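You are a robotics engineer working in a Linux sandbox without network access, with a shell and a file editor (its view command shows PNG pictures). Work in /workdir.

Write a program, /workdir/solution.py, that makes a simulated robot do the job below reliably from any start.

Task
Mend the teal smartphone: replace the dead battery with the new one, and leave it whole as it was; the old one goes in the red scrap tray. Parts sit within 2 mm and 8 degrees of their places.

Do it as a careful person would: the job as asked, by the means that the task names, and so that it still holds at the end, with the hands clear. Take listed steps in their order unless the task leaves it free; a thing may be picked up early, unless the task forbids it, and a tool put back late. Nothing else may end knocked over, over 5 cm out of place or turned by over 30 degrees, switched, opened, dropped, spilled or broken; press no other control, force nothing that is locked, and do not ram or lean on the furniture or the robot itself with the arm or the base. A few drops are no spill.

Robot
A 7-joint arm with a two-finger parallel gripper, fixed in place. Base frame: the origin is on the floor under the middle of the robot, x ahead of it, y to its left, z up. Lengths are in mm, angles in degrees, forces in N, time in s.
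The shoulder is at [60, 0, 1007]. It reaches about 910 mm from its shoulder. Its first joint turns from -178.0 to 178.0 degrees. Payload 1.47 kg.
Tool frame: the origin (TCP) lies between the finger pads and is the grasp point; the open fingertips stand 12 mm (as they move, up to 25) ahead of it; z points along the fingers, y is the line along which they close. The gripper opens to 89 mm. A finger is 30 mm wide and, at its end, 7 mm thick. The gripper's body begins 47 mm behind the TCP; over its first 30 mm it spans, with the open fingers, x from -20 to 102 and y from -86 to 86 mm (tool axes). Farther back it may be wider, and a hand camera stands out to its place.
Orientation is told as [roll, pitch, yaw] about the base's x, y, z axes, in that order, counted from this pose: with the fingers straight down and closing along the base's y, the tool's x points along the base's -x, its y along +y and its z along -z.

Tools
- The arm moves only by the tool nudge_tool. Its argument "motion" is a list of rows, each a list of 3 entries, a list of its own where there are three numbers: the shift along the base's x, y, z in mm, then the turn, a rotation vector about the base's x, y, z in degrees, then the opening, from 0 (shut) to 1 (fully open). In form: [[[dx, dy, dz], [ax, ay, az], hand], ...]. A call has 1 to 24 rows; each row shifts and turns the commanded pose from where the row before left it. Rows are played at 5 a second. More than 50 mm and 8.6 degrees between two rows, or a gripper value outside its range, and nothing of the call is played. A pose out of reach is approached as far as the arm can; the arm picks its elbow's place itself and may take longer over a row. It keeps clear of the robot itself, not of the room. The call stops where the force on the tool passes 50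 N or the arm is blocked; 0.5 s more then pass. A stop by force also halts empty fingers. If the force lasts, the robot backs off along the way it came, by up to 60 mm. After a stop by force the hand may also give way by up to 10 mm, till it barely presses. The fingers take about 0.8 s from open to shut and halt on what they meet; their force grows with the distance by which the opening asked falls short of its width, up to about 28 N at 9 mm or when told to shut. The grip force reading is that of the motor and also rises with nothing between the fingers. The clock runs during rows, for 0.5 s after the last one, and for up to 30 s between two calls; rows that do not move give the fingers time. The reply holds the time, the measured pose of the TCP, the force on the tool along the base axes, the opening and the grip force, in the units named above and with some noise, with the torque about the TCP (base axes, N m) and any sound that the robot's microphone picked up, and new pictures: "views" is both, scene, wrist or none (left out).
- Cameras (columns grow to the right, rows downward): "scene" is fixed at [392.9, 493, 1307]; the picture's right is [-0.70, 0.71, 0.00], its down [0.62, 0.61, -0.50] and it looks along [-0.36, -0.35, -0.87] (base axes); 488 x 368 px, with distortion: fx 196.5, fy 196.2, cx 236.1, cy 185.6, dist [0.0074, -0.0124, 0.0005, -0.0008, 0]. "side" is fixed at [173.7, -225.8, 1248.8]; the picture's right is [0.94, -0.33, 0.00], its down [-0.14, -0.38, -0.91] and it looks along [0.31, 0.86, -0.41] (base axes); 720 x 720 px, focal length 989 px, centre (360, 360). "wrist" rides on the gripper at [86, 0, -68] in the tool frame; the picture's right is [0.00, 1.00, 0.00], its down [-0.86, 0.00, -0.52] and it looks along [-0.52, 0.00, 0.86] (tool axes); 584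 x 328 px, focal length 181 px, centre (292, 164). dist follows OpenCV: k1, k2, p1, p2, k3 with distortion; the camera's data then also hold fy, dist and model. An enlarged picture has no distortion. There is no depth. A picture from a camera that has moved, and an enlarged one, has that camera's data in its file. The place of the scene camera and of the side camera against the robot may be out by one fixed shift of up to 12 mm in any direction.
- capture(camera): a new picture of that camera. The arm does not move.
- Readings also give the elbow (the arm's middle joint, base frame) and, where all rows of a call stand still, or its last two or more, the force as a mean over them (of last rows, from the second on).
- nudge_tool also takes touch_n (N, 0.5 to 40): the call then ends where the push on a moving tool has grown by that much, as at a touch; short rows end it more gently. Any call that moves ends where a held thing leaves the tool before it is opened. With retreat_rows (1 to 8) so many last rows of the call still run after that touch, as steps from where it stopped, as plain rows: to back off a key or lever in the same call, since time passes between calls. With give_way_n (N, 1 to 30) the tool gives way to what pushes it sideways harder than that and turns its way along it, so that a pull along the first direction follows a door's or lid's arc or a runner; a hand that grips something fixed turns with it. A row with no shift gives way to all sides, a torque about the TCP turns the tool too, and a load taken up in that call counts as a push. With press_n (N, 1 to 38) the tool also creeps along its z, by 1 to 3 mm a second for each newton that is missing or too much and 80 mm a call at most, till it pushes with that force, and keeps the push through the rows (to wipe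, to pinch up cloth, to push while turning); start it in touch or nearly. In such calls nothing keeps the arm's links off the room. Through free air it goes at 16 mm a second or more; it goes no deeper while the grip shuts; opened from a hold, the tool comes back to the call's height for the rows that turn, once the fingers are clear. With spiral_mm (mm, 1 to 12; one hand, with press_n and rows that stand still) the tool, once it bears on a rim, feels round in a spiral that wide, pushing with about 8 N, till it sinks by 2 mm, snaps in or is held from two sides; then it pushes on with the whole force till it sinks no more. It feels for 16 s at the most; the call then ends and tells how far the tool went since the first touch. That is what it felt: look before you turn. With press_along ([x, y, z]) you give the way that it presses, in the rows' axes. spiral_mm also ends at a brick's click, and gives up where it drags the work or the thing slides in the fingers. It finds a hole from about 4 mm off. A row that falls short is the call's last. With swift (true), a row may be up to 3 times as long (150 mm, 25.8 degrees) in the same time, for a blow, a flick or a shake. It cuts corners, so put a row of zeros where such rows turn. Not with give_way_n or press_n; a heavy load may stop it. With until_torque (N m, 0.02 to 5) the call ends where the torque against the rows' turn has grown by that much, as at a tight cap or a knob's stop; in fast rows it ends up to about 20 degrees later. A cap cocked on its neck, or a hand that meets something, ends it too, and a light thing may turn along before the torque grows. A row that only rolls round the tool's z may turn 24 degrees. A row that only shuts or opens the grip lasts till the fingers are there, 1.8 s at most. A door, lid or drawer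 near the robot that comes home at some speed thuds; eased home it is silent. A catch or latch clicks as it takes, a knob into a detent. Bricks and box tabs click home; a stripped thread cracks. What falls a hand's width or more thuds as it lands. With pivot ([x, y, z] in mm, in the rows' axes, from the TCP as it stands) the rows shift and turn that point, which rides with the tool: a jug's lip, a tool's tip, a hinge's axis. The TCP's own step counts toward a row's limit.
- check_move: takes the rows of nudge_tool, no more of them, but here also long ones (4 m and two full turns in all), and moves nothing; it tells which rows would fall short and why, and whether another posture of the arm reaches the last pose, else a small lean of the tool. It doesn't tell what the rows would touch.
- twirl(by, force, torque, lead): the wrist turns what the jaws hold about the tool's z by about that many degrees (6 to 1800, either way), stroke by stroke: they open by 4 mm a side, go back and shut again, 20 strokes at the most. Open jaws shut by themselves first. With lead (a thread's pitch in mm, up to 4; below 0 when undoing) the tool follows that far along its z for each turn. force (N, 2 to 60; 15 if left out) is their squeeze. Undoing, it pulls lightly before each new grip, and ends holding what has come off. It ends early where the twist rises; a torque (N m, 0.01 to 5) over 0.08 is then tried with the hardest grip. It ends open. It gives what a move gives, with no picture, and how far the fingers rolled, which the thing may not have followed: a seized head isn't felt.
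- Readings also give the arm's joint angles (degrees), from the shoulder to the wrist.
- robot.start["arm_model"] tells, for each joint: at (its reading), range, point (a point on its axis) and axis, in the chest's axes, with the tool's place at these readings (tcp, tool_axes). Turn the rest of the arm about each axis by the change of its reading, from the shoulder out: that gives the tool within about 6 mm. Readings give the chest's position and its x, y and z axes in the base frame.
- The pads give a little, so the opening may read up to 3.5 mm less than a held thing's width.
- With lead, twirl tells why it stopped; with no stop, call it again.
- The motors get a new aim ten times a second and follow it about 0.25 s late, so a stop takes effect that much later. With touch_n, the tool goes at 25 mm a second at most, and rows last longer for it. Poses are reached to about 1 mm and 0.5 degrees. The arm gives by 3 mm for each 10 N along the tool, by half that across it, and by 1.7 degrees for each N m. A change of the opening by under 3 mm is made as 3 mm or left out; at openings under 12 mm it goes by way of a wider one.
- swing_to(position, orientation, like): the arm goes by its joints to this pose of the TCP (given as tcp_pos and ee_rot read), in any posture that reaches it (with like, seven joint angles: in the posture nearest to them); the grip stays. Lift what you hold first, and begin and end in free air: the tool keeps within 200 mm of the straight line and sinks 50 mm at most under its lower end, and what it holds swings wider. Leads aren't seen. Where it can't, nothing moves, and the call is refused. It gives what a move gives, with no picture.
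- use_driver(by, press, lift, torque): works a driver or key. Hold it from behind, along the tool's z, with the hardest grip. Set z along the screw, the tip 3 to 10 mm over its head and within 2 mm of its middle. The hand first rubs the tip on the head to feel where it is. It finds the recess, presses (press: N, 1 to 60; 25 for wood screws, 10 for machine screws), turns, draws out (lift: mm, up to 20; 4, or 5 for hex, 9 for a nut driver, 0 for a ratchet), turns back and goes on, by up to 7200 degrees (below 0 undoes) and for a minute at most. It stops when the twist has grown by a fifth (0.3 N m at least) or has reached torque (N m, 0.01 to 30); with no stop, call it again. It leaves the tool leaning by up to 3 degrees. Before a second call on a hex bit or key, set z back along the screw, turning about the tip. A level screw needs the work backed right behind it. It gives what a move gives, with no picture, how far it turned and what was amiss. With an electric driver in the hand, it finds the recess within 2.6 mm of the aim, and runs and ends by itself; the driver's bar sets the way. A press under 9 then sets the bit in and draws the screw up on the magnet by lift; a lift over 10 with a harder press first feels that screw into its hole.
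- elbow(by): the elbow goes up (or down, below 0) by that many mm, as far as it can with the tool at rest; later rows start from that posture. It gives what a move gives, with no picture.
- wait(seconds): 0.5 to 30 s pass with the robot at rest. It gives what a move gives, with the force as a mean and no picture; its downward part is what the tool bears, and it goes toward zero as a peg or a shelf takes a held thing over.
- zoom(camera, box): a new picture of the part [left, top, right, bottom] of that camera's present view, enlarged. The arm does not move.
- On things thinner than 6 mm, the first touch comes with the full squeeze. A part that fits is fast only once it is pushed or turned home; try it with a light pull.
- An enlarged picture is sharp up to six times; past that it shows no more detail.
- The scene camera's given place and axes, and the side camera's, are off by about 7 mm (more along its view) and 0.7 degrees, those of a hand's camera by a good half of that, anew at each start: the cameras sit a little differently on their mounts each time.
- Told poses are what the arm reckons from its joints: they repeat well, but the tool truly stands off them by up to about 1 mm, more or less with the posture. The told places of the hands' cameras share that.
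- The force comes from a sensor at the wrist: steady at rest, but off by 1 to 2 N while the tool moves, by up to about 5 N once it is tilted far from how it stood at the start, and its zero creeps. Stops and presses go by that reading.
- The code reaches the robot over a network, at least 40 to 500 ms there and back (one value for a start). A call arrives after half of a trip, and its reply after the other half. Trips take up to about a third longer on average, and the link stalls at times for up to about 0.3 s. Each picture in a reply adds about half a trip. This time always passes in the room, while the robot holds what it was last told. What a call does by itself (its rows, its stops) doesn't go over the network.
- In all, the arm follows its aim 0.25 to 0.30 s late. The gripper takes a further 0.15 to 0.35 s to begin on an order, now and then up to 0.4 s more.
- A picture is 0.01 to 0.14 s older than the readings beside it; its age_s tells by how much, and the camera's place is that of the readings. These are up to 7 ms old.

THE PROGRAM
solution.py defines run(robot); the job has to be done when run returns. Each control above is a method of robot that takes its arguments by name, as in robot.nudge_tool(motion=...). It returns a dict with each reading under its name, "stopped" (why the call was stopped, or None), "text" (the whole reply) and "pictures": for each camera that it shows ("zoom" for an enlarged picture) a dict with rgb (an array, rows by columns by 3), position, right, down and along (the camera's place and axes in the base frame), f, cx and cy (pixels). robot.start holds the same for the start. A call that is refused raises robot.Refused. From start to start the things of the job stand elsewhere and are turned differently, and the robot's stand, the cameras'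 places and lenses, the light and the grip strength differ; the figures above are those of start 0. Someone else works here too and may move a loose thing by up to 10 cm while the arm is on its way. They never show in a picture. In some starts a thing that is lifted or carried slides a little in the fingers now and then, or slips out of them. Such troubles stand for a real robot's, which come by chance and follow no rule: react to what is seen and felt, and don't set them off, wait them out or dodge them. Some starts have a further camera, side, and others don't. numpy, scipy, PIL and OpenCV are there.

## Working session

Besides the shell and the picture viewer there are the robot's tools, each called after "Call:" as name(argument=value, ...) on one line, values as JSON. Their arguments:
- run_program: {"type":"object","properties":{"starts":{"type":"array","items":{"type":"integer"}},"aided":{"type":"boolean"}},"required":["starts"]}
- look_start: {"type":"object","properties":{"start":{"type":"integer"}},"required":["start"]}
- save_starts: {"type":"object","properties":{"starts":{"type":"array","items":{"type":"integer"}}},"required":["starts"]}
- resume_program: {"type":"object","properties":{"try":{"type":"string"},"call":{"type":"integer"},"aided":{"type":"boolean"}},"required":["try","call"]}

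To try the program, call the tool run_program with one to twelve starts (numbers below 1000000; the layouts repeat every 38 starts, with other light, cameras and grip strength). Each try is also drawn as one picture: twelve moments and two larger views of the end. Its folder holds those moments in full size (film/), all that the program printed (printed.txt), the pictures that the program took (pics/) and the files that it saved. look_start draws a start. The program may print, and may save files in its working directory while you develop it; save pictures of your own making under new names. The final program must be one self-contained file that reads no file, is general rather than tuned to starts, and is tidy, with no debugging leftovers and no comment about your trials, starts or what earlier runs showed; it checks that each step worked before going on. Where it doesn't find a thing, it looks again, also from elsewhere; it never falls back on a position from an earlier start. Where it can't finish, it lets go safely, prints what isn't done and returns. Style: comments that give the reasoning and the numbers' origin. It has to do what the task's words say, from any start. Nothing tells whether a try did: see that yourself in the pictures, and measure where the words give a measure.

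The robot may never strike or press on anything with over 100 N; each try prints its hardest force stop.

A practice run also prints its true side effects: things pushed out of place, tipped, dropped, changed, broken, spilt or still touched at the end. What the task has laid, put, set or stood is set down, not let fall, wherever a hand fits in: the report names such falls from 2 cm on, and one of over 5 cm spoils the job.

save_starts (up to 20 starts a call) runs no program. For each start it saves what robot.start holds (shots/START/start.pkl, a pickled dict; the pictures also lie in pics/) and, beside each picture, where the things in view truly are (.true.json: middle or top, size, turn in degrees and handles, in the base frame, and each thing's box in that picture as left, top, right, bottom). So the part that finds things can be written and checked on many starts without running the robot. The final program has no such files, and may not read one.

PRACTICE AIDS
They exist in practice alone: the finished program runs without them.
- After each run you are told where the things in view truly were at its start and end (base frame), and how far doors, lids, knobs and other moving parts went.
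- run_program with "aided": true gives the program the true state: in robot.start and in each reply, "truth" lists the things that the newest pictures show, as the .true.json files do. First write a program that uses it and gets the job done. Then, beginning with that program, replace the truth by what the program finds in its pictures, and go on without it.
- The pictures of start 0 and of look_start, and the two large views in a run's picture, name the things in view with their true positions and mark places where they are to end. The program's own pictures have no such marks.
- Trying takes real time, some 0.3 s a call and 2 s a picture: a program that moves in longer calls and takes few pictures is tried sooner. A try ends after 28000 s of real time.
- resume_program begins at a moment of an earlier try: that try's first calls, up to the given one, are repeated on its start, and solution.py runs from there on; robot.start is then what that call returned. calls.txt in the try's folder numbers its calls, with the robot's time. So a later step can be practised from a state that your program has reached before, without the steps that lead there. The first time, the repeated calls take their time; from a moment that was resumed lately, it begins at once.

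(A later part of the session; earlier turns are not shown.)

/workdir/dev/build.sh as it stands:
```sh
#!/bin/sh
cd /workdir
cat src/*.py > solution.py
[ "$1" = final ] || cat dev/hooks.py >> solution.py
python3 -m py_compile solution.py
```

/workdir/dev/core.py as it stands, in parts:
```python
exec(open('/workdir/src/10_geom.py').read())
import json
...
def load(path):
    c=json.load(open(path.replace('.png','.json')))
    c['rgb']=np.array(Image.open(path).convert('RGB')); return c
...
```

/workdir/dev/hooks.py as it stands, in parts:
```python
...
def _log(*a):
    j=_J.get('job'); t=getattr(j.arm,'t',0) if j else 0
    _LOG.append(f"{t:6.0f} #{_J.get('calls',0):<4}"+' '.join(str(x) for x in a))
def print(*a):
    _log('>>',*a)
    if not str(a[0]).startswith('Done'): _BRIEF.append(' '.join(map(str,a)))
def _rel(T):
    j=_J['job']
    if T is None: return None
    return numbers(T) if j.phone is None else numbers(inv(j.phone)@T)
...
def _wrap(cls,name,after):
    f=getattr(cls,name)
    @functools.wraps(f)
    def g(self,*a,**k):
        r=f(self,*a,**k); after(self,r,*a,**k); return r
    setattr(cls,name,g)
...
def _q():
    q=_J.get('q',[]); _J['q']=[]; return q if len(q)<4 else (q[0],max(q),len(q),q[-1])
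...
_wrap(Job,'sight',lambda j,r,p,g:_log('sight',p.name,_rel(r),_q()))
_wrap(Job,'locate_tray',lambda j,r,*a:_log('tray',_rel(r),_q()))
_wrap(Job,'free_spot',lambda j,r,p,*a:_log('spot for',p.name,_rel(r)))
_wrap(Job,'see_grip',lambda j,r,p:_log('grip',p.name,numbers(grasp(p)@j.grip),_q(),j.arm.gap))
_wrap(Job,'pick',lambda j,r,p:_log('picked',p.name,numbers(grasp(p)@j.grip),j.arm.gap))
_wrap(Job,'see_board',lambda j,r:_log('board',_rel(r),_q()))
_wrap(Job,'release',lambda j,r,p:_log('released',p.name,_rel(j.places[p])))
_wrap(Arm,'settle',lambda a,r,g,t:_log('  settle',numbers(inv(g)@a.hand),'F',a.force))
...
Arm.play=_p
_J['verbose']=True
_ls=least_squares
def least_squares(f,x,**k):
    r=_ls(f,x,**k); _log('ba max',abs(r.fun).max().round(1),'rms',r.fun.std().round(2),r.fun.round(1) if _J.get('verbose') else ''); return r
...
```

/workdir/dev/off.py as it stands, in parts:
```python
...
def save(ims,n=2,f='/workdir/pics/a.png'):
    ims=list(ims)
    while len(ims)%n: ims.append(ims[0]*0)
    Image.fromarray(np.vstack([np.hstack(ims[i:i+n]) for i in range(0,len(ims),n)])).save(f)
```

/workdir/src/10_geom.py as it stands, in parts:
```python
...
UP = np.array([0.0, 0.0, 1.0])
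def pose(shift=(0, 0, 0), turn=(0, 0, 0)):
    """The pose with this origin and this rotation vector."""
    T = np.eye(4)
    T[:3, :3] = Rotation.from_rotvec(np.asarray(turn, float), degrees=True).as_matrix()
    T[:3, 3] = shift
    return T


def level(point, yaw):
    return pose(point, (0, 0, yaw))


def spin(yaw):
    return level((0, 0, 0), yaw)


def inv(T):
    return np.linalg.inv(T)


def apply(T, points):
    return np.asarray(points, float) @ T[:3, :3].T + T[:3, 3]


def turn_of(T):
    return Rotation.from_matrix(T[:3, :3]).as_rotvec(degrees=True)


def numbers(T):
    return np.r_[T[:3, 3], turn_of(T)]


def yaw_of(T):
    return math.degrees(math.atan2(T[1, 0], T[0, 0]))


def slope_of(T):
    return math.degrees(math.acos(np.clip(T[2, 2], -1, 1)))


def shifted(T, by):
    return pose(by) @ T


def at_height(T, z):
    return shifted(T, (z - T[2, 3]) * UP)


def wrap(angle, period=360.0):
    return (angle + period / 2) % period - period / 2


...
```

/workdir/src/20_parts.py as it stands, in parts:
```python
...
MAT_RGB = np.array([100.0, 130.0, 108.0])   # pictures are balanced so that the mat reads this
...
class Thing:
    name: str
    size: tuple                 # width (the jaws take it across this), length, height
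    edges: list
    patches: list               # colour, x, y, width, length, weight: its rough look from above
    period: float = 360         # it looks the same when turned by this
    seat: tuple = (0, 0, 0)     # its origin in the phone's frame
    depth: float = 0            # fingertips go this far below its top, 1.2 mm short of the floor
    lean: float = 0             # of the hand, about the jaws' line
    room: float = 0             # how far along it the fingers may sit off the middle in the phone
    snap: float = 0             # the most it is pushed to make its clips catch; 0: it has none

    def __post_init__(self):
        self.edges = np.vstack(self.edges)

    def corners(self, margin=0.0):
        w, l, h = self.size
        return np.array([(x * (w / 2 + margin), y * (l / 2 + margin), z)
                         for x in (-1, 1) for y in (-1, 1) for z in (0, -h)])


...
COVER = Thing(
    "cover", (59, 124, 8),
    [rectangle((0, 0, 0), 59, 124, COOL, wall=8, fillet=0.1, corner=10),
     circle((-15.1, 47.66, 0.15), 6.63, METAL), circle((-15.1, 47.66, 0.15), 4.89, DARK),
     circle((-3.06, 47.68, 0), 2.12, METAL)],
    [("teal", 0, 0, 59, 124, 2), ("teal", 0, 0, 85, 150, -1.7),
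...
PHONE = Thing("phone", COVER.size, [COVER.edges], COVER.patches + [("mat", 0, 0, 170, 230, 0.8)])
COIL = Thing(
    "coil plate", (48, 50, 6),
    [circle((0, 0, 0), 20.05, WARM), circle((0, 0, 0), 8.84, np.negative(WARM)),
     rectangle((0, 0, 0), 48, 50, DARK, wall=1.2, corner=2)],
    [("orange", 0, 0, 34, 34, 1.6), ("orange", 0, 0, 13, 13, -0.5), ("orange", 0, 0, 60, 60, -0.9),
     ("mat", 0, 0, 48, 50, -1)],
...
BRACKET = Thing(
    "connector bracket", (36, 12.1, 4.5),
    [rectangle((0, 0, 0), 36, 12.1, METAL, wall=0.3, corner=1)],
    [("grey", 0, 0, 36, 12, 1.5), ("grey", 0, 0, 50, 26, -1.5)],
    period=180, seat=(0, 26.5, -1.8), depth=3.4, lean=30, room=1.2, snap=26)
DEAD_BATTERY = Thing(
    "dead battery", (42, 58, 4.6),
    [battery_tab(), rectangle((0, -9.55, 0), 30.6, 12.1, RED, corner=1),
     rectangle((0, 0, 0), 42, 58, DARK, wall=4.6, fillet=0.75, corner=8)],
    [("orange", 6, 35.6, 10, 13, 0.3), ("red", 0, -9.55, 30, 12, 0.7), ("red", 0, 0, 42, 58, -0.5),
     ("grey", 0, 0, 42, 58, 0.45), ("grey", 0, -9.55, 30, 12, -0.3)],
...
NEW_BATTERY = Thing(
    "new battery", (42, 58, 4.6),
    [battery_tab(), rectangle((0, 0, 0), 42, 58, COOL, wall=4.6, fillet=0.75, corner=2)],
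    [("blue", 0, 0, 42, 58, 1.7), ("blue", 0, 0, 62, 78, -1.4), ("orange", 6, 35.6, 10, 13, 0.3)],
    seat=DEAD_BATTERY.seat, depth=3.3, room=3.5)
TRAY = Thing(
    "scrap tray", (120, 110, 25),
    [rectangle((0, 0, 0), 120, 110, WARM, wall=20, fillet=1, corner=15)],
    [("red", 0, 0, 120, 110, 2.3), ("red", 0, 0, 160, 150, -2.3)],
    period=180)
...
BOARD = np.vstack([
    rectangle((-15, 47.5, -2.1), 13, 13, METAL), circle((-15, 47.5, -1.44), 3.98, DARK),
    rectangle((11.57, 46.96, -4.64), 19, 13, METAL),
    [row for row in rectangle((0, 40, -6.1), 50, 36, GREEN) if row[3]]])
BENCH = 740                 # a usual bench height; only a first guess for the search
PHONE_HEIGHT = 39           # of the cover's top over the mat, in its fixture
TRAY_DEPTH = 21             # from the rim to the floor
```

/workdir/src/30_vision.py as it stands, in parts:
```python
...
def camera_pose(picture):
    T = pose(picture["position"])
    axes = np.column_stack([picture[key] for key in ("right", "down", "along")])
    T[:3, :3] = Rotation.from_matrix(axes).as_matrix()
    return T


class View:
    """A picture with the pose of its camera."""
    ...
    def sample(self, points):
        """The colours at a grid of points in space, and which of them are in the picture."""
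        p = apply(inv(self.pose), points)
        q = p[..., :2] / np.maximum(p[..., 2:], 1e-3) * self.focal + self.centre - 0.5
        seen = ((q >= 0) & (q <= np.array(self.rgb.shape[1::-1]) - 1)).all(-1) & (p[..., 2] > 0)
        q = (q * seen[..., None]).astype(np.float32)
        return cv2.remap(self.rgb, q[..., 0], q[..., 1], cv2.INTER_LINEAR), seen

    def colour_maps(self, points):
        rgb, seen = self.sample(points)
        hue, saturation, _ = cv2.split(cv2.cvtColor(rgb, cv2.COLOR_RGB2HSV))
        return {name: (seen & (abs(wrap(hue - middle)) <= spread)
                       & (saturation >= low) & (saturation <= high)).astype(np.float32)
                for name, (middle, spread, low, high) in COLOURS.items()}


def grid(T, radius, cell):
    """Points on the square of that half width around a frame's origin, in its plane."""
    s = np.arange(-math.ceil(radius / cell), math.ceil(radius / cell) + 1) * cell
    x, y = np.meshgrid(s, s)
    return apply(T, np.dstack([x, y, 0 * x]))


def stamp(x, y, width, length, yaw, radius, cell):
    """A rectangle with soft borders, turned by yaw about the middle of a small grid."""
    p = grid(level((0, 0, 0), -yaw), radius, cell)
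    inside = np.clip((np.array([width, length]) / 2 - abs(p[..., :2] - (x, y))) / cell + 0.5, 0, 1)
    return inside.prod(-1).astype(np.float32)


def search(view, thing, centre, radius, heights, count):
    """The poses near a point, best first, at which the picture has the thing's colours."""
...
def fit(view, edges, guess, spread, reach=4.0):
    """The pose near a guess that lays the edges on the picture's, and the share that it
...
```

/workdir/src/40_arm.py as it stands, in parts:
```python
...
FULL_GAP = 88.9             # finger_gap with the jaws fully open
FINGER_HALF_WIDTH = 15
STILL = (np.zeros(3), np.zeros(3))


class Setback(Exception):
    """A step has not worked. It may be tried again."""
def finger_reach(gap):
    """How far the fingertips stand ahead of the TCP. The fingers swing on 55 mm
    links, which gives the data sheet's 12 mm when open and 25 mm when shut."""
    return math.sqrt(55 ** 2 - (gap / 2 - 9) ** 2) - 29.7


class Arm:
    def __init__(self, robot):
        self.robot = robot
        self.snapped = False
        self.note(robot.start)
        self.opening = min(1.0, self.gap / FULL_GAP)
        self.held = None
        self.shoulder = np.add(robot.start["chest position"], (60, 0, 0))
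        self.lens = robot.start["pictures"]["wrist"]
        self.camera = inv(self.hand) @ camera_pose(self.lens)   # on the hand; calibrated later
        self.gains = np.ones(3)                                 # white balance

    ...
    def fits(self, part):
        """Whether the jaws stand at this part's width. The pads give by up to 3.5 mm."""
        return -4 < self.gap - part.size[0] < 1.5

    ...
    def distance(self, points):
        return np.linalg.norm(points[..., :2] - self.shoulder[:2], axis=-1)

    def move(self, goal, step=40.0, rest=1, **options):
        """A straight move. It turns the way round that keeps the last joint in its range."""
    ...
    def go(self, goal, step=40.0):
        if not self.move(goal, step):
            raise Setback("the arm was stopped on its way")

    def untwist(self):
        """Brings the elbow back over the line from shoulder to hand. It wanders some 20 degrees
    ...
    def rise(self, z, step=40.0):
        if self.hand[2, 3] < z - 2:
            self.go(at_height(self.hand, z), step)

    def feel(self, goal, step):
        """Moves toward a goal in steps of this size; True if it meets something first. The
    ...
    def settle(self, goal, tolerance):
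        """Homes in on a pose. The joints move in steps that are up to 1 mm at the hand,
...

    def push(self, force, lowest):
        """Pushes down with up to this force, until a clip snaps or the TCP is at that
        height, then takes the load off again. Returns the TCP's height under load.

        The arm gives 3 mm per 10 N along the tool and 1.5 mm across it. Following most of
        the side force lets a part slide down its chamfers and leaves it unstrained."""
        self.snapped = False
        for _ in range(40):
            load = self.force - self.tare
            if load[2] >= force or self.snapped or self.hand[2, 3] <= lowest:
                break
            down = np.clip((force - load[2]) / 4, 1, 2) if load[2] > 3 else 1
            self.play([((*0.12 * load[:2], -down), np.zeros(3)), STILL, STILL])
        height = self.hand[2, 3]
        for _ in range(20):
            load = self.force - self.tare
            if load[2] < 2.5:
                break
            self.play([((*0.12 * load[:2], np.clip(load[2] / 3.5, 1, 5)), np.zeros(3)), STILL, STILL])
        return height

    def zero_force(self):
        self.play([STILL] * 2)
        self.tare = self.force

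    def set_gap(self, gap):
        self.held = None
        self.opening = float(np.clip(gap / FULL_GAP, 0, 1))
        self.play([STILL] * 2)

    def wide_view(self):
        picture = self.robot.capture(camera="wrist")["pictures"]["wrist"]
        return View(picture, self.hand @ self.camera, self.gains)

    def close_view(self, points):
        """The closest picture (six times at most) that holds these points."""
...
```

View /workdir/pics/a.png

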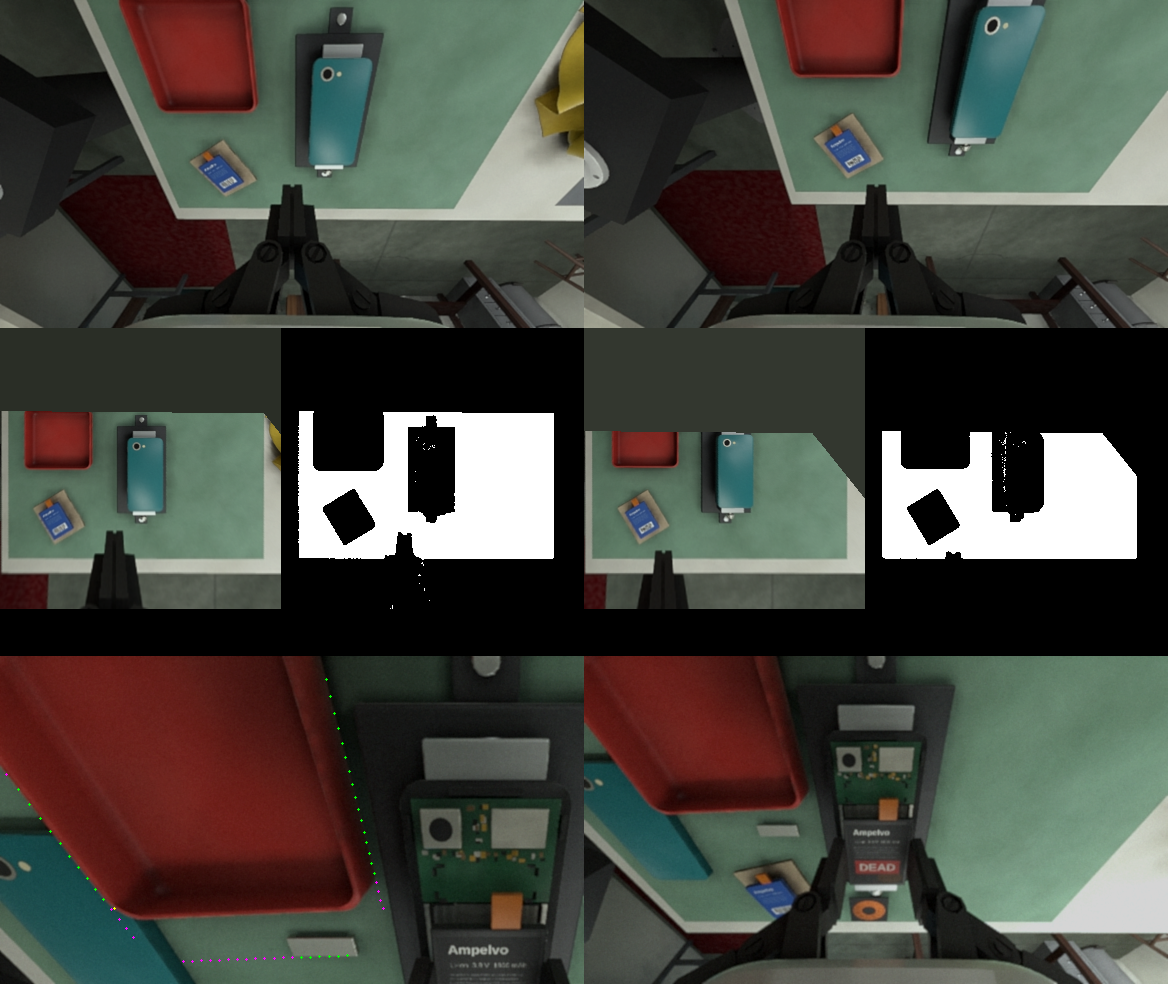

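```bash
cd /workdir && cat > /tmp/u.py <<'EOF'
exec(open('/workdir/dev/off.py').read())
def truth(s):
    out={}
    for f in glob.glob(f'/workdir/shots/{s}/pics/*.true.json'):
        t=json.load(open(f)); t=t.get('things',t) if isinstance(t,dict) else t
        for x in t: out[x['name']]=x
    return out
from PIL import Image
ims=[]
for s in range(20):
    t=truth(s); c=t['smartphone cover']; P=level(c['centre'],c['yaw'])
    pts=grid(P,280,2); L=apply(inv(P),pts); u,v=L[...,0],L[...,1]
    mat=(u>-265)&(u<245)&(v>-180)&(v<120)
    obst=((abs(u)<48)&(abs(v)<85))|((abs(u)<12)&(abs(v)<112))
    for n,m in (('scrap tray',3),('battery rest',4)):
        x=t.get(n) or dict(t['new battery'],size=[70,84]); q=abs(apply(inv(level(x['centre'],x['yaw'])),pts)); obst|=(q[...,0]<x['size'][0]/2+m)&(q[...,1]<x['size'][1]/2+m)
    r=np.linalg.norm(pts[...,:2]-(60,0),axis=-1)
    res=[]
    for margin in (10,6,3):
        best=9999;cnt=0
        for yaw in range(-90,90,15):
            body=stamp(0,0,59+2*margin,124+2*margin,yaw,90,2)>.5
            fing=stamp(0,0,59+2*(13.5+margin),30+2*margin,yaw,90,2)>.5
            ok=(cv2.erode((mat&~obst).astype(np.uint8),body.astype(np.uint8),borderValue=0)>0)&(cv2.erode((~obst).astype(np.uint8),fing.astype(np.uint8))>0)&(v<30)
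            if ok.any(): best=min(best,r[ok].min())
        res.append(round(best))
    print(s,round(np.hypot(c['centre'][0]-60,c['centre'][1])),res)
    ims.append(np.dstack([(mat&~obst)*200,(r<700)*200,obst*0])[::-1].astype(np.uint8)[70:250])
save(ims,4)
EOF
python3 /tmp/u.py
```

```text
0 685 [752, 566, 558]
1 650 [403, 398, 395]
2 603 [655, 648, 533]
3 685 [589, 569, 534]
4 626 [700, 694, 579]
5 587 [649, 645, 523]
6 621 [659, 378, 374]
7 620 [704, 527, 520]
8 540 [414, 408, 403]
9 587 [649, 468, 464]
10 697 [754, 748, 452]
11 527 [291, 287, 285]
12 626 [700, 388, 385]
13 650 [702, 698, 574]
14 626 [391, 387, 385]
15 588 [447, 440, 436]
16 650 [702, 523, 519]
17 621 [371, 366, 363]
18 685 [444, 439, 437]
19 556 [603, 433, 429]
```

```bash
cd /workdir && cat > src/50_job.py <<'EOF'
# --------------------------------------------------------------------------
# The job.
# --------------------------------------------------------------------------

HOVER = 50          # TCP over the phone's top when empty: even leaned fingers clear it by 20 mm
CARRY = 6           # a carried part's underside over the phone's top: 45 mm over the mat
REACH = 700         # from the shoulder; with upright fingers the arm is stretched at 720 mm
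BACK = 30           # parts are put no farther back than this: the leaflet stands behind the phone
FINGER_PLAY = 4.5   # between each open finger and the part
TRIES = 6

# Hand poses (see Job.beside) that show the whole mat, each past other sides of the things on it.
LOOKOUTS = [(70, 45, 140, 0), (170, -30, 140, 0), (30, -110, 140, 0), (130, 20, 140, -90)]

# Where to aim, off the seat's middle, while a part does not go in.
AIMS = [(0, 0, 0), (0, 0.8, 0), (0, -0.8, 0), (0.8, 0, 0), (-0.8, 0, 0)]

# How far a guess may be off: along x, y, z, then about them.
RESTING = (5, 5, 0.15, 0.2, 0.2, 4)     # on a support of known height
LYING = (5, 5, 4, 0.3, 0.3, 4)
ANYHOW = (6, 6, 6, 6, 6, 6)
HELD = (0.5, 2, 0.7, 1, 0.5, 0.7)
BOLTED = (1, 1, 0.3, 0.1, 0.1, 0.25)


def grasp(part):
    """The hand's pose on a part, in the part's frame."""
    lean = pose(turn=(part.lean, 0, 0))
    lowest = apply(lean, (0, -FINGER_HALF_WIDTH * bool(part.lean), -finger_reach(part.size[0])))
    return shifted(lean, -lowest - part.depth * UP)


class Job:
    def __init__(self, robot):
        self.robot = robot
        self.arm = Arm(robot)
        self.phone = None       # the phone's frame
        self.tray = None
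        self.places = {}        # where each part was last known to be
        self.spots = {}         # where each part was laid aside
        self.grip = None        # the held part's pose in the hand

    @property
    def top(self):
        return self.phone[2, 3]

    @property
    def mat(self):
        return self.top - PHONE_HEIGHT

    def seat(self, part):
        return self.phone @ pose(part.seat)

    def beside(self, x, y, z, yaw=0):
        """A pose in the phone's frame, with x counted toward the robot."""
        side = np.sign(apply(inv(self.phone), self.arm.shoulder)[0])
        return self.phone @ level((side * x, y, z), yaw)

    # ---- Getting to know the bench ----

    def spot_phone(self):
        """Looks for the phone from where the hand is. The leaflet's drawings have its colour,
        but no mat around them and not its size, so each candidate's edges are checked."""
        arm = self.arm
        for rough in search(arm.wide_view(), PHONE, arm.shoulder, 850, [BENCH + PHONE_HEIGHT], 3):
            view = arm.close_view(apply(rough, COVER.corners(30)))
            heights = rough[2, 3] + np.arange(-60, 61, 20)
            guesses = search(view, COVER, rough[:3, 3], 90, heights, 1)[:3]
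            T, share = recognise(view, COVER, guesses, (8, 8, 20, 0.5, 0.5, 5))
            if share > 0.6:
                return flat(T)
        return None

    def find_phone(self):
        arm = self.arm
        arm.set_gap(FULL_GAP)
        self.phone = self.spot_phone()
        if self.phone is None:
            # Look again toward what the fixed camera takes for the phone, then to either side.
            scene = self.robot.capture(camera="scene")["pictures"]["scene"]
            hints = search(View(scene, camera_pose(scene)), PHONE, arm.shoulder, 850,
                           [BENCH + PHONE_HEIGHT], 1)
            ahead = arm.bearing(hints[0] if hints else arm.hand)
            for bearing in ahead + np.array([0, -15, 15, -35]):
                point = apply(level(arm.shoulder, bearing), (400, 0, 0))
                arm.go(level((*point[:2], arm.hand[2, 3]), yaw_of(arm.hand)))
                self.phone = self.spot_phone()
                if self.phone is not None:
                    break
            else:
                raise Setback("the phone is not to be seen")
        # Come in high, over the phone's lower end and the robot's side, away from the leaflet.
        arm.go(level((*self.beside(80, -40, 0)[:2, 3], arm.hand[2, 3]), yaw_of(arm.hand)))
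        # Most of the ring from 100 to 130 mm around the phone is bare mat.
        points = grid(at_height(self.phone, self.mat), 130, 4)
        rgb, seen = self.look_out(0).sample(points)
        ring = seen & (np.linalg.norm(points - points.mean((0, 1)), axis=-1) > 100)
        greener = rgb[..., 1] / (rgb[..., [0, 2]].mean(-1) + 1)
        mat = ring & (greener > np.median(greener[ring]))
        arm.gains = arm.gains * MAT_RGB / np.median(rgb[mat], axis=0)

    def look_out(self, k):
        """The view from one of the lookouts. With a part in the fingers the hand stays low."""
        arm, goal = self.arm, self.beside(*LOOKOUTS[k])
        if arm.held:
            self.carry(arm.held, goal)
        else:
            arm.rise(self.top + HOVER)
            arm.go(goal)
            arm.untwist()
        return arm.wide_view()

    def calibrate(self):
        """The camera sits several mm off its told place. Views of the cover with the hand
        turned and shifted give all of that error but its height; a touch gives the height."""
        arm, hands, seen = self.arm, [], []
        for x, y, yaw in ((0, -45, 0), (0, 0, -45), (0, 0, 45), (25, 0, 0), (0, 0, 0)):
            arm.go(self.beside(x, y, HOVER + 15, yaw))
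            view = arm.close_view(apply(self.phone, COVER.corners(14)))
            guesses = search(view, COVER, self.phone[:3, 3], 25, self.top + np.array([-10, 0, 10]), 1)
            T, share = recognise(view, COVER, guesses[:2], (8, 8, 15, 1, 1, 5))
            if share > 0.65:
                hands.append(arm.hand)
                seen.append(inv(view.pose) @ fit(view, COVER.edges, T, ANYHOW, 1)[0])
        if len(seen) < 4:
            raise Setback("the cover is not to be made out from close by")
        top = self.touch(self.phone, 25)

        def misfit(x):
            """Each view's disagreement with a camera and a phone pose, over its usual scatter."""
            camera, phone = arm.camera @ pose(x[:3], x[3:6]), level((*x[6:8], top), x[8])
            errors = [numbers(inv(phone) @ hand @ camera @ T) for hand, T in zip(hands, seen)]
            return np.r_[np.ravel(errors / np.array([0.2, 0.2, 0.3, 0.12, 0.25, 0.2])), x[3:6] / 0.5]

        x = least_squares(misfit, np.r_[np.zeros(6), self.phone[:2, 3], yaw_of(self.phone)]).x
        if abs(misfit(x)).max() > 8:
            raise Setback("the views of the cover disagree")
        arm.camera, self.phone = arm.camera @ pose(x[:3], x[3:6]), level((*x[6:8], top), x[8])
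        self.places = {part: self.seat(part) for part in (COVER, COIL, BRACKET, DEAD_BATTERY)}

    def touch(self, T, doubt):
        """The height of the surface at a frame's origin, felt with the shut fingers."""
        arm, reach = self.arm, finger_reach(0)
        arm.go(at_height(T, max(T[2, 3] + reach + doubt, self.top + HOVER - 10)))
        arm.set_gap(0)
        arm.zero_force()
        if not (arm.feel(shifted(T, (reach + 3) * UP), 2.5)
                or arm.feel(shifted(T, (reach - doubt) * UP), 1.5)):
            raise Setback("there is nothing to be felt where the part should be")
        return arm.hand[2, 3] - reach

    # ---- Finding things ----

    def hand_for(self, part, T):
        """The hand's pose to take a part; turned round if its camera would near the leaflet."""
        hands = [T @ spin(turn) @ grasp(part) for turn in (0, 180)]
        back = apply(inv(self.phone) @ hands[0], (0, 110, 0))[1]
        return hands[1] if back > BACK + 120 else hands[0]

    def hover(self, hand):
        arm = self.arm
        if abs(arm.joints[2]) > 35:         # the elbow has wandered; it is put right up there
            self.look_out(0)
        arm.rise(self.top + HOVER)
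        arm.go(at_height(hand, self.top + HOVER))

    def heights(self, part):
        """Where its top may be: lying on the mat, on the battery's rest, in or on the phone."""
        return self.mat + part.size[2] + np.array([0, 12, 24, 35])

    def measure(self, view, part, guess):
        """A part's pose in a close view: where it is expected, else flat nearby, else aslant."""
        found = best(fit(view, part.edges, guess, RESTING, reach) for reach in (1.5, 4))
        if found[1] > 0.8:
            return found
        guesses = search(view, part, guess[:3, 3], 40, self.heights(part), 1)
        T, share = recognise(view, part, guesses[:3], LYING)
        if T is None:
            return found
        on_mat = at_height(flat(T), self.heights(part)[0])
        if abs(T[2, 3] - on_mat[2, 3]) < 2.5:
            T, share = fit(view, part.edges, on_mat, RESTING)
        slants = [pose(turn=(a, b, 0)) for a in (-20, 0, 20) for b in (-20, 0, 20)]
        aslant = best(fit(view, part.edges, T @ slant, ANYHOW) for slant in slants if share < 0.8)
        # A less likely pose has to fit clearly better.
        for other in ((T, share), aslant):
            if other[1] > found[1] + 0.15:
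                found = other
        return found

    def sight(self, part, guess):
        """A part's pose as seen from right above it, or None if it is not about there."""
        for _ in range(3):
            self.hover(self.hand_for(part, flat(guess)))
            T, share = self.measure(self.arm.close_view(apply(guess, part.corners(14))), part, guess)
            if share < 0.45:
                return None
            # A part that looks the same both ways round is taken to have turned the lesser way.
            if abs(wrap(yaw_of(T) - yaw_of(guess))) > part.period / 2:
                T = T @ spin(180)
            off = inv(guess) @ T
            if np.linalg.norm(off[:3, 3]) < 8 and abs(yaw_of(off)) < 10:
                break
            guess = T
        return T

    def candidates(self, part):
        """Places to try: where it last was, then whatever looks like it from each lookout."""
        if part in self.places:
            yield self.places[part]
        for k in range(len(LOOKOUTS)):
            found = search(self.look_out(k), part, self.phone[:3, 3], 330, self.heights(part)[::2], 2)
            yield from [T for T in found if self.arm.distance(T[:3, 3]) < REACH + 15][:3]

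    def locate(self, part):
        for guess in self.candidates(part):
            T = self.sight(part, guess)
            if T is not None:
                self.places[part] = T
                return T
        raise Setback("it is not to be seen")

    def see_tray(self, view):
        """Notes where the tray seems to be; True if its rim is clearly there."""
        guesses = search(view, TRAY, self.phone[:3, 3], 330, [self.mat + TRAY.size[2]], 2)
        T, share = recognise(view, TRAY, guesses, (8, 8, 1, 0.3, 0.3, 6))
        if T is not None:
            self.tray = T
        return share > 0.55

    def see_board(self):
        """The phone's frame as seen now: the arm's reckoning varies by up to 1 mm with its posture."""
        view = self.arm.close_view(apply(self.phone, [(x, y, -4) for x in (-30, 30) for y in (30, 60)]))
        T, share = fit(view, BOARD, self.phone, BOLTED, 1.5)
        return T if share > 0.4 else self.phone

    def see_grip(self, part):
        """Measures how the part sits in the fingers, where it may have slid or swung."""
        expected = self.arm.hand @ self.grip
        view = self.arm.close_view(apply(expected, part.corners(6)))
        T, share = fit(view, part.edges, expected, HELD, 1.5)
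        slides = [pose((0, y, z), (swing, 0, 0))
                  for y in (-5, 0, 5) for z in (0, -2.5) for swing in (-14, -7, 0, 7, 14)]
        other, better = best(fit(view, part.edges, expected @ s, HELD, 3) for s in slides if share < 0.85)
        if better > share + 0.1:
            T, share = other, better
        if share > 0.4:
            self.grip = inv(self.arm.hand) @ T
        return share > 0.4

    def free_spot(self, part):
        """The nearest place on bare mat with room for a part and the fingers beside it."""
        cell = 2
        points = grid(at_height(self.phone, self.mat), 280, cell)
        x, y, _ = np.moveaxis(apply(inv(self.phone), points), -1, 0)
        allowed = (self.arm.distance(points) < REACH) & (y < BACK)
        taken = (abs(x) < 48) & (abs(y) < 85)       # the fixture's foot; the board in it is green too
        for other, T in self.places.items():
            if other is not part:
                p = abs(apply(inv(T), points))
                taken |= (p[..., 0] < other.size[0] / 2 + FINGER_ROOM) & (p[..., 1] < FINGER_HALF_WIDTH)
        w, l, h = part.size
        bare = np.zeros(taken.shape, bool)
        # First more views, which see behind things; only then less margin.
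        for k, margin in enumerate((10, 10, 10, 6, 3, 1)):
            if k < 3:
                bare |= ndimage.median_filter(self.look_out(k).colour_maps(points)["mat"], 3) > 0
            spots = []
            for yaw in range(-120, 60, 15):         # the last joint has this much room each way
                shape = (stamp(0, 0, w + 2 * margin, l + 2 * margin, yaw, 90, cell)
                         + stamp(0, 0, w + 2 * (FINGER_ROOM + margin), 2 * (FINGER_HALF_WIDTH + margin),
                                 yaw, 90, cell))
                clash = signal.fftconvolve(~bare | taken, shape, "same") > 0.5
                cost = np.where(allowed & ~clash, np.hypot(x, y) + abs(yaw) / 3, np.inf)
                i = np.unravel_index(cost.argmin(), cost.shape)
                spots.append((cost[i], level(points[i] + h * UP, yaw_of(self.phone) + yaw)))
            cost, spot = min(spots, key=lambda s: s[0])
            if cost < np.inf:
                return spot
        raise Setback("there is no free place on the mat")

    # ---- Handling ----

    def take(self, part):
        """Picks up a part that has just been located."""
        arm, T = self.arm, self.places[part]
        goal = self.hand_for(part, T)
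        arm.set_gap(part.size[0] + 2 * FINGER_PLAY)
        arm.go(at_height(goal, arm.hand[2, 3]))
        above = shifted(goal, (part.depth + 3) * UP)
        if arm.feel(above, 5):
            raise Setback("something is in the fingers' way")
        arm.settle(above, (0.45, 0.45, 1))
        if arm.feel(goal, 2) and arm.hand[2, 3] > goal[2, 3] + 1:
            raise Setback("the fingers do not get down beside it")
        arm.settle(goal, (1, 1, 0.4))
        arm.set_gap(0)
        if not arm.fits(part):
            arm.set_gap(max(arm.gap, part.size[0]) + 2 * FINGER_PLAY)
            raise Setback("the fingers did not close on it")
        arm.held, self.grip = part, inv(arm.hand) @ T
        # Squeezing frees the clips, so it comes out with no pull to speak of.
        if not arm.move(shifted(arm.hand, 9 * UP), 3, rest=0, touch_n=20):
            arm.set_gap(part.size[0] + 2 * FINGER_PLAY)
            raise Setback("it does not come away")

    def carry(self, part, T):
        """Takes the held part over a place, low enough that a slip would do no harm."""
        arm, z = self.arm, self.top + CARRY + part.size[2]
        try:
            arm.rise(arm.hand[2, 3] + z - (arm.hand @ self.grip)[2, 3], 20)
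            arm.go(at_height(T, z) @ inv(self.grip), 25)
        finally:
            self.places[part] = at_height(flat(arm.hand @ self.grip), self.heights(part)[0])

    def release(self, part, z):
        """Lets go of a part that bears on its support, with its top at that height."""
        self.places[part] = at_height(flat(self.arm.hand @ self.grip), z)
        self.arm.set_gap(part.size[0] + 2 * FINGER_PLAY)
        self.arm.go(shifted(self.arm.hand, 12 * UP), 6)

    def set_down(self, part, T):
        """Lowers the held part until it touches, and lets go if that is at the right height."""
        arm = self.arm
        self.carry(part, T)
        self.see_grip(part)
        goal = T @ inv(self.grip)
        touched = arm.feel(shifted(goal, 4 * UP), 5) or arm.feel(shifted(goal, -4 * UP), 1.5)
        if not touched or arm.hand[2, 3] > goal[2, 3] + 3.5:
            raise Setback("the place is not free")
        self.release(part, T[2, 3])

    # ---- The steps. Each begins from whatever an earlier try has left. ----

    def on_mat(self, part):
        T = self.locate(part)
        return T[2, 3] < self.heights(part)[0] + 2 and slope_of(T) < 3

    def park(self, part):
        spot = self.spots.pop(part) if part in self.spots else self.free_spot(part)
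        if not self.arm.held:
            if self.on_mat(part):
                return
            self.take(part)
        self.set_down(part, spot)
        self.spots[part] = spot
        if not self.on_mat(part):
            raise Setback("it does not lie on the mat")

    def in_tray(self, part):
        corners = apply(inv(self.tray) @ self.locate(part), part.corners())
        return (abs(corners[:, :2]) < np.divide(TRAY.size[:2], 2)).all() and corners[:, 2].max() < -5

    def tray_spot(self, part):
        """Square to the tray and across the phone, which keeps the camera off the leaflet.
        With its tab, a battery's middle lies 6.6 mm from its origin."""
        yaw = yaw_of(self.phone) - 90 + wrap(yaw_of(self.tray) - yaw_of(self.phone), 90)
        return level(self.tray[:3, 3], yaw) @ pose((0, -6.6, part.size[2] - TRAY_DEPTH))

    def scrap(self, part):
        arm = self.arm
        if not any(self.see_tray(self.look_out(k)) for k in range(len(LOOKOUTS))):
            raise Setback("the tray is not to be seen")
        if not arm.held:
            if self.in_tray(part):
                return
            self.take(part)
        for _ in range(4):          # the tray may be moved while the hand is on its way
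            aim = self.tray
            self.carry(part, self.tray_spot(part))
            if self.see_tray(arm.wide_view()) and np.linalg.norm((self.tray - aim)[:2, 3]) < 10:
                break
        else:
            raise Setback("the tray is not under the hand")
        self.set_down(part, self.tray_spot(part))
        if not self.in_tray(part):
            raise Setback("it is not in the tray")

    def install(self, part):
        if self.arm.held:           # it would not go in: lay it down for a fresh grip
            self.park(part)
        self.locate(part)
        self.take(part)
        if not any(self.insert(part, aim) for aim in AIMS):
            raise Setback("it does not go down into its seat")
        self.release(part, self.seat(part)[2, 3])
        self.check_seat(part)

    def insert(self, part, aim):
        """Lowers the held part into its seat and pushes it home; False if it stays high."""
        arm = self.arm
        # Right over its seat the cover would hide the board.
        self.carry(part, self.seat(part) @ pose((0, -42 if part is COVER else 0, 0)))
        seat = self.see_board() @ pose(part.seat)
        if part is COVER:
            self.carry(part, seat)
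        if not self.see_grip(part):
            raise Setback("it is not to be made out in the fingers")
        # The fingertips have 1.2 mm to the floor; a swing of 4 degrees takes 1 mm of that.
        off = grasp(part) @ self.grip
        if abs(off[1, 3]) > part.room or off[2, 3] > 1 or np.linalg.norm(turn_of(off)) > 4:
            raise Setback("it sits askew in the fingers")
        goal = seat @ pose(aim) @ inv(self.grip)
        above = shifted(goal, (part.size[2] + 1.5) * UP)
        arm.feel(above, 3)
        arm.settle(above, (0.3, 0.3, 1))
        arm.zero_force()
        arm.feel(shifted(goal, 1.5 * UP), 1)
        return self.press_home(part, goal[2, 3])

    def press_home(self, part, z):
        """Pushes on a part that is home with the TCP at that height. Before its clips catch,
        it stands up to 1.6 mm high; if it is well above that, it is on a rim and is not forced."""
        highest = z + (2.6 if part.snap else 1.2)
        height = self.arm.push(part.snap or SLIDING_FORCE, z - 2, highest)
        return self.arm.snapped or height < highest

    def check_seat(self, part):
        """Sees that the part is in its place, and feels that it is all the way down."""
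        T = self.sight(part, self.seat(part))
        if T is None:
            raise Setback("it is not in the phone")
        self.places[part] = T
        seat = self.seat(part) if part is COVER else self.see_board() @ pose(part.seat)
        off = inv(seat) @ T
        if np.linalg.norm(off[:2, 3]) > 1.6 or abs(wrap(yaw_of(off), part.period)) > 3:
            raise Setback("it lies beside its seat")
        limit = self.seat(part)[2, 3] + 0.8
        if self.touch(seat, 5) > limit:
            self.press_home(part, seat[2, 3] + finger_reach(0))
            if self.touch(seat, 5) > limit:
                raise Setback("it stands proud of its seat")

    def persist(self, what, step, *parts):
        """Does a step, trying again after a setback. False if no try works."""
        for _ in range(TRIES):
            try:
                step(*parts)
                print("Done:", what)
                return True
            except Setback as setback:
                print(f"Setback ({what}): {setback}")
        return False

    def stand_clear(self):
        """Lays down what is still in the fingers and lifts the hand away."""
        arm, part = self.arm, self.arm.held
        if part and not self.persist(f"lay down the {part.name}", self.park, part) and arm.held:
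            arm.feel(shifted(arm.hand, -60 * UP), 2)
            self.release(part, self.mat)
        if self.phone is not None:
            arm.rise(self.top + 130)


def run(robot):
    job = Job(robot)
    # The leaflet's order.
    steps = [
        ("find the phone", job.find_phone),
        ("calibrate the hand camera", job.calibrate),
        ("take off the cover", job.park, COVER),
        ("take out the coil plate", job.park, COIL),
        ("take out the connector bracket", job.park, BRACKET),
        ("put the dead battery in the scrap tray", job.scrap, DEAD_BATTERY),
        ("fit the new battery", job.install, NEW_BATTERY),
        ("refit the connector bracket", job.install, BRACKET),
        ("refit the coil plate", job.install, COIL),
        ("refit the cover", job.install, COVER),
    ]
    for k, step in enumerate(steps):
        if not job.persist(*step):
            print("Not done:", "; ".join(what for what, *_ in steps[k:]))
            break
    job.persist("stand clear", job.stand_clear)
EOF
python3 - <<'EOF'
def sub(f,a,b,n=1):
    s=open(f).read(); assert s.count(a)==n,(f,a,s.count(a)); open(f,'w').write(s.replace(a,b))
sub('/workdir/src/10_geom.py','''def shifted(T, by):''','''def flat(T):
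    return level(T[:3, 3], yaw_of(T))


def shifted(T, by):''')
open('/workdir/src/30_vision.py','a').write('''def best(fits):
    return max(fits, key=lambda f: f[1], default=(None, 0))


def recognise(view, thing, guesses, spread):
    """The best fit from these guesses, each in every quarter turn that looks different."""
    return best(fit(view, thing.edges, T @ spin(turn), spread, 6)
                for T in guesses for turn in range(0, thing.period, 90))


''')
sub('/workdir/src/20_parts.py',"period: float = 360 ","period: int = 360   ")
a='/workdir/src/40_arm.py'
sub(a,"def push(self, force, lowest):","def push(self, force, lowest, highest):")
sub(a,'''until a clip snaps or the TCP is at that
        height, then takes the load off again. Returns the TCP's height under load.''','''until a clip snaps or the TCP is at its lowest,
        but only lightly above the highest. Returns the height reached, with the load taken off.''')
sub(a,'''            if load[2] >= force or self.snapped or self.hand[2, 3] <= lowest:
''','''            limit = force if self.hand[2, 3] < highest else SLIDING_FORCE
            if load[2] >= limit or self.snapped or self.hand[2, 3] <= lowest:
''')
sub(a,"(force - load[2]) / 4","(limit - load[2]) / 4")
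sub(a,"FINGER_HALF_WIDTH = 15\n","FINGER_HALF_WIDTH = 15\nSLIDING_FORCE = 6           # twice what a part without clips needs to slide into its seat\n")
sub(a,"        self.held = None\n        self.shoulder","        self.held = None\n        self.tare = self.force\n        self.shoulder")
sub('/workdir/src/50_job.py',"TRIES = 6","FINGER_ROOM = 13    # that play and a finger's thickness\nTRIES = 6")
h='/workdir/dev/hooks.py'
sub(h,"_wrap(Job,'locate_tray',lambda j,r,*a:_log('tray',_rel(r),_q()))","_wrap(Job,'see_tray',lambda j,r,*a:_log('tray',r,_rel(j.tray),_q()))")
sub(h,"_wrap(Job,'pick',","_wrap(Job,'take',")
sub(h,"lambda j,r,p:_log('released'","lambda j,r,p,z:_log('released'")
sub(h,"_J['verbose']=True","_J['verbose']=False")
EOF
dev/build.sh; cat > /tmp/u.py <<'EOF'
exec(open('/workdir/dev/off.py').read())
def truth(s):
    out={}
    for f in glob.glob(f'/workdir/shots/{s}/pics/*.true.json'):
        t=json.load(open(f)); t=t.get('things',t) if isinstance(t,dict) else t
        for x in t: out[x['name']]=x
    return out
for s in range(20):
    t=truth(s); c=t['smartphone cover']; P=level(c['centre'],c['yaw'])
    pts=grid(P,280,2); L=apply(inv(P),pts); u,v=L[...,0],L[...,1]
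    mat=(u>-265)&(u<245)&(v>-180)&(v<130)
    obst=((abs(u)<48)&(abs(v)<85))|((abs(u)<12)&(abs(v)<112))
    for n,m in (('scrap tray',1),('battery rest',2)):
        x=t.get(n) or dict(t['new battery'],size=[70,84]); q=abs(apply(inv(level(x['centre'],x['yaw'])),pts)); obst|=(q[...,0]<x['size'][0]/2+m)&(q[...,1]<x['size'][1]/2+m)
    r=np.linalg.norm(pts[...,:2]-(60,0),axis=-1)
    res=[]
    for margin in (10,6,3,1):
        b=9999
        for yaw in range(-90,90,15):
            sh=stamp(0,0,59+2*margin,124+2*margin,yaw,90,2)+stamp(0,0,59+2*(13+margin),30+2*margin,yaw,90,2)
            ok=(signal.fftconvolve(~mat|obst,sh,'same')<.5)&(v<30)
            if ok.any(): b=min(b,r[ok].min())
        res.append(round(b))
    print(s,res,end='; ')
EOF
python3 /tmp/u.py
```

```text
0 [754, 750, 589, 566]; 1 [417, 412, 409, 407]; 2 [656, 654, 640, 622]; 3 [587, 567, 560, 542]; 4 [702, 698, 684, 664]; 5 [652, 649, 633, 613]; 6 [428, 402, 394, 385]; 7 [706, 522, 520, 518]; 8 [413, 406, 401, 398]; 9 [471, 466, 464, 461]; 10 [757, 753, 735, 721]; 11 [305, 301, 299, 297]; 12 [702, 698, 400, 398]; 13 [706, 701, 687, 667]; 14 [405, 401, 399, 397]; 15 [445, 438, 434, 431]; 16 [526, 522, 519, 517]; 17 [385, 380, 376, 374]; 18 [459, 454, 451, 449]; 19 [437, 430, 427, 424]; 
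```

```bash
cd /workdir && python3 - <<'EOF'
j='/workdir/src/50_job.py'
s=open(j).read()
a=s.index("    def free_spot(self, part):"); b=s.index("    # ---- Handling ----")
s=s[:a]+'''    def free_spot(self, part):
        """A place to lay a part. Where room is short, more views first show what lies
        hidden behind things; only then is the margin cut."""
        points = grid(at_height(self.phone, self.mat), 280, MAP_CELL)
        green = np.zeros(points.shape[:2], bool)
        for k, margin in enumerate((10, 10, 10, 6, 3, 1)):
            if k < 3:
                green |= ndimage.median_filter(self.look_out(k).colour_maps(points)["mat"], 3) > 0
            spot = self.room_for(part, points, green, margin) if green.any() else None
            if spot is not None:
                return spot
        raise Setback("there is no free place on the mat")

    def room_for(self, part, points, green, margin):
        """The nearest pose with the part on bare mat and nothing in the fingers' way, if any.
        The fingers may stand beyond the mat's border."""
        labels, _ = ndimage.label(green)
        bare = labels == np.bincount(labels[green]).argmax()
        border = cv2.convexHull(cv2.findNonZero(bare.astype(np.uint8)))
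        whole = cv2.fillConvexPoly(np.zeros(bare.shape, np.uint8), border, 1)
        taken = ndimage.binary_erosion(whole, iterations=2) & ~bare
        for other, T in self.places.items():
            if other is not part:           # the fingers have to get at the others again
                p = abs(apply(inv(T), points))
                taken |= (p[..., 0] < other.size[0] / 2 + FINGER_ROOM) & (p[..., 1] < FINGER_HALF_WIDTH)
        x, y, _ = np.moveaxis(apply(inv(self.phone), points), -1, 0)
        taken |= (abs(x) < FOOT[0] / 2) & (abs(y) < FOOT[1] / 2)
        allowed = (self.arm.distance(points) < REACH) & (y < BACK)

        def meets(obstacles, width, length, yaw):
            shape = stamp(0, 0, width + 2 * margin, length + 2 * margin, yaw, 90, MAP_CELL)
            return signal.fftconvolve(obstacles, shape, "same") > 0.5

        w, l, h = part.size
        spots = []
        for yaw in range(-120, 60, 15):     # the last joint has about this much room each way
            clash = (meets(taken | ~bare, w, l, yaw)
                     | meets(taken, w + 2 * FINGER_ROOM, 2 * FINGER_HALF_WIDTH, yaw))
            cost = np.where(allowed & ~clash, np.hypot(x, y) + abs(yaw) / 3, np.inf)
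            i = np.unravel_index(cost.argmin(), cost.shape)
            spots.append((cost[i], level(points[i] + h * UP, yaw_of(self.phone) + yaw)))
        cost, spot = min(spots, key=lambda s: s[0])
        return spot if cost < np.inf else None

'''+s[b:]
s=s.replace("TRIES = 6","MAP_CELL = 2        # of the map of the mat\nTRIES = 6")
open(j,'w').write(s)
p='/workdir/src/20_parts.py'
s=open(p).read(); s=s.replace("TRAY_DEPTH =","FOOT = (96, 170)            # the fixture's foot plate\nTRAY_DEPTH ="); open(p,'w').write(s)
EOF
dev/build.sh
```

```text
(no output)
```

Call:
run_program(starts=[10])

```text
start 10: the program ran to its end; ended at 424 s after 344 calls; force stops 0; side effects: none; picture: runs/025_start10/film.png
truly, at the start (base frame, mm): new battery middle [349.0, 447.0, 754.0], turned 34.0 degrees; smartphone cover middle [389.0, 615.0, 775.0], turned 45.0 degrees; red scrap tray top [261.0, 566.0, 744.0], turned -150.0 degrees; battery rest middle [353.0, 441.0, 746.0], turned 34.0 degrees; scrap tray middle [261.0, 566.0, 752.0], turned -150.0 degrees; smartphone leaflet middle [170.0, 776.0, 873.0], turned 45.0 degrees
truly, at the end (base frame, mm): new battery middle [392.0, 611.0, 773.0], turned 45.0 degrees; smartphone cover middle [389.0, 615.0, 775.0], turned 45.0 degrees; dead battery middle [258.0, 564.0, 746.0], turned -60.0 degrees; red scrap tray top [261.0, 566.0, 744.0], turned -150.0 degrees; scrap tray middle [261.0, 566.0, 752.0], turned -150.0 degrees; battery rest middle [353.0, 441.0, 746.0], turned 34.0 degrees; smartphone leaflet middle [170.0, 776.0, 873.0], turned 45.0 degrees; polishing cloth middle [617.0, 866.0, 758.0], its own corners [[673.0, 854.0, 741.0], [660.0, 933.0, 751.0], [490.0, 861.0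, 741.0], [632.0, 805.0, 741.0]], 24% lying open
Setback (refit the coil plate): it slipped out of the fingers cpu 16
```

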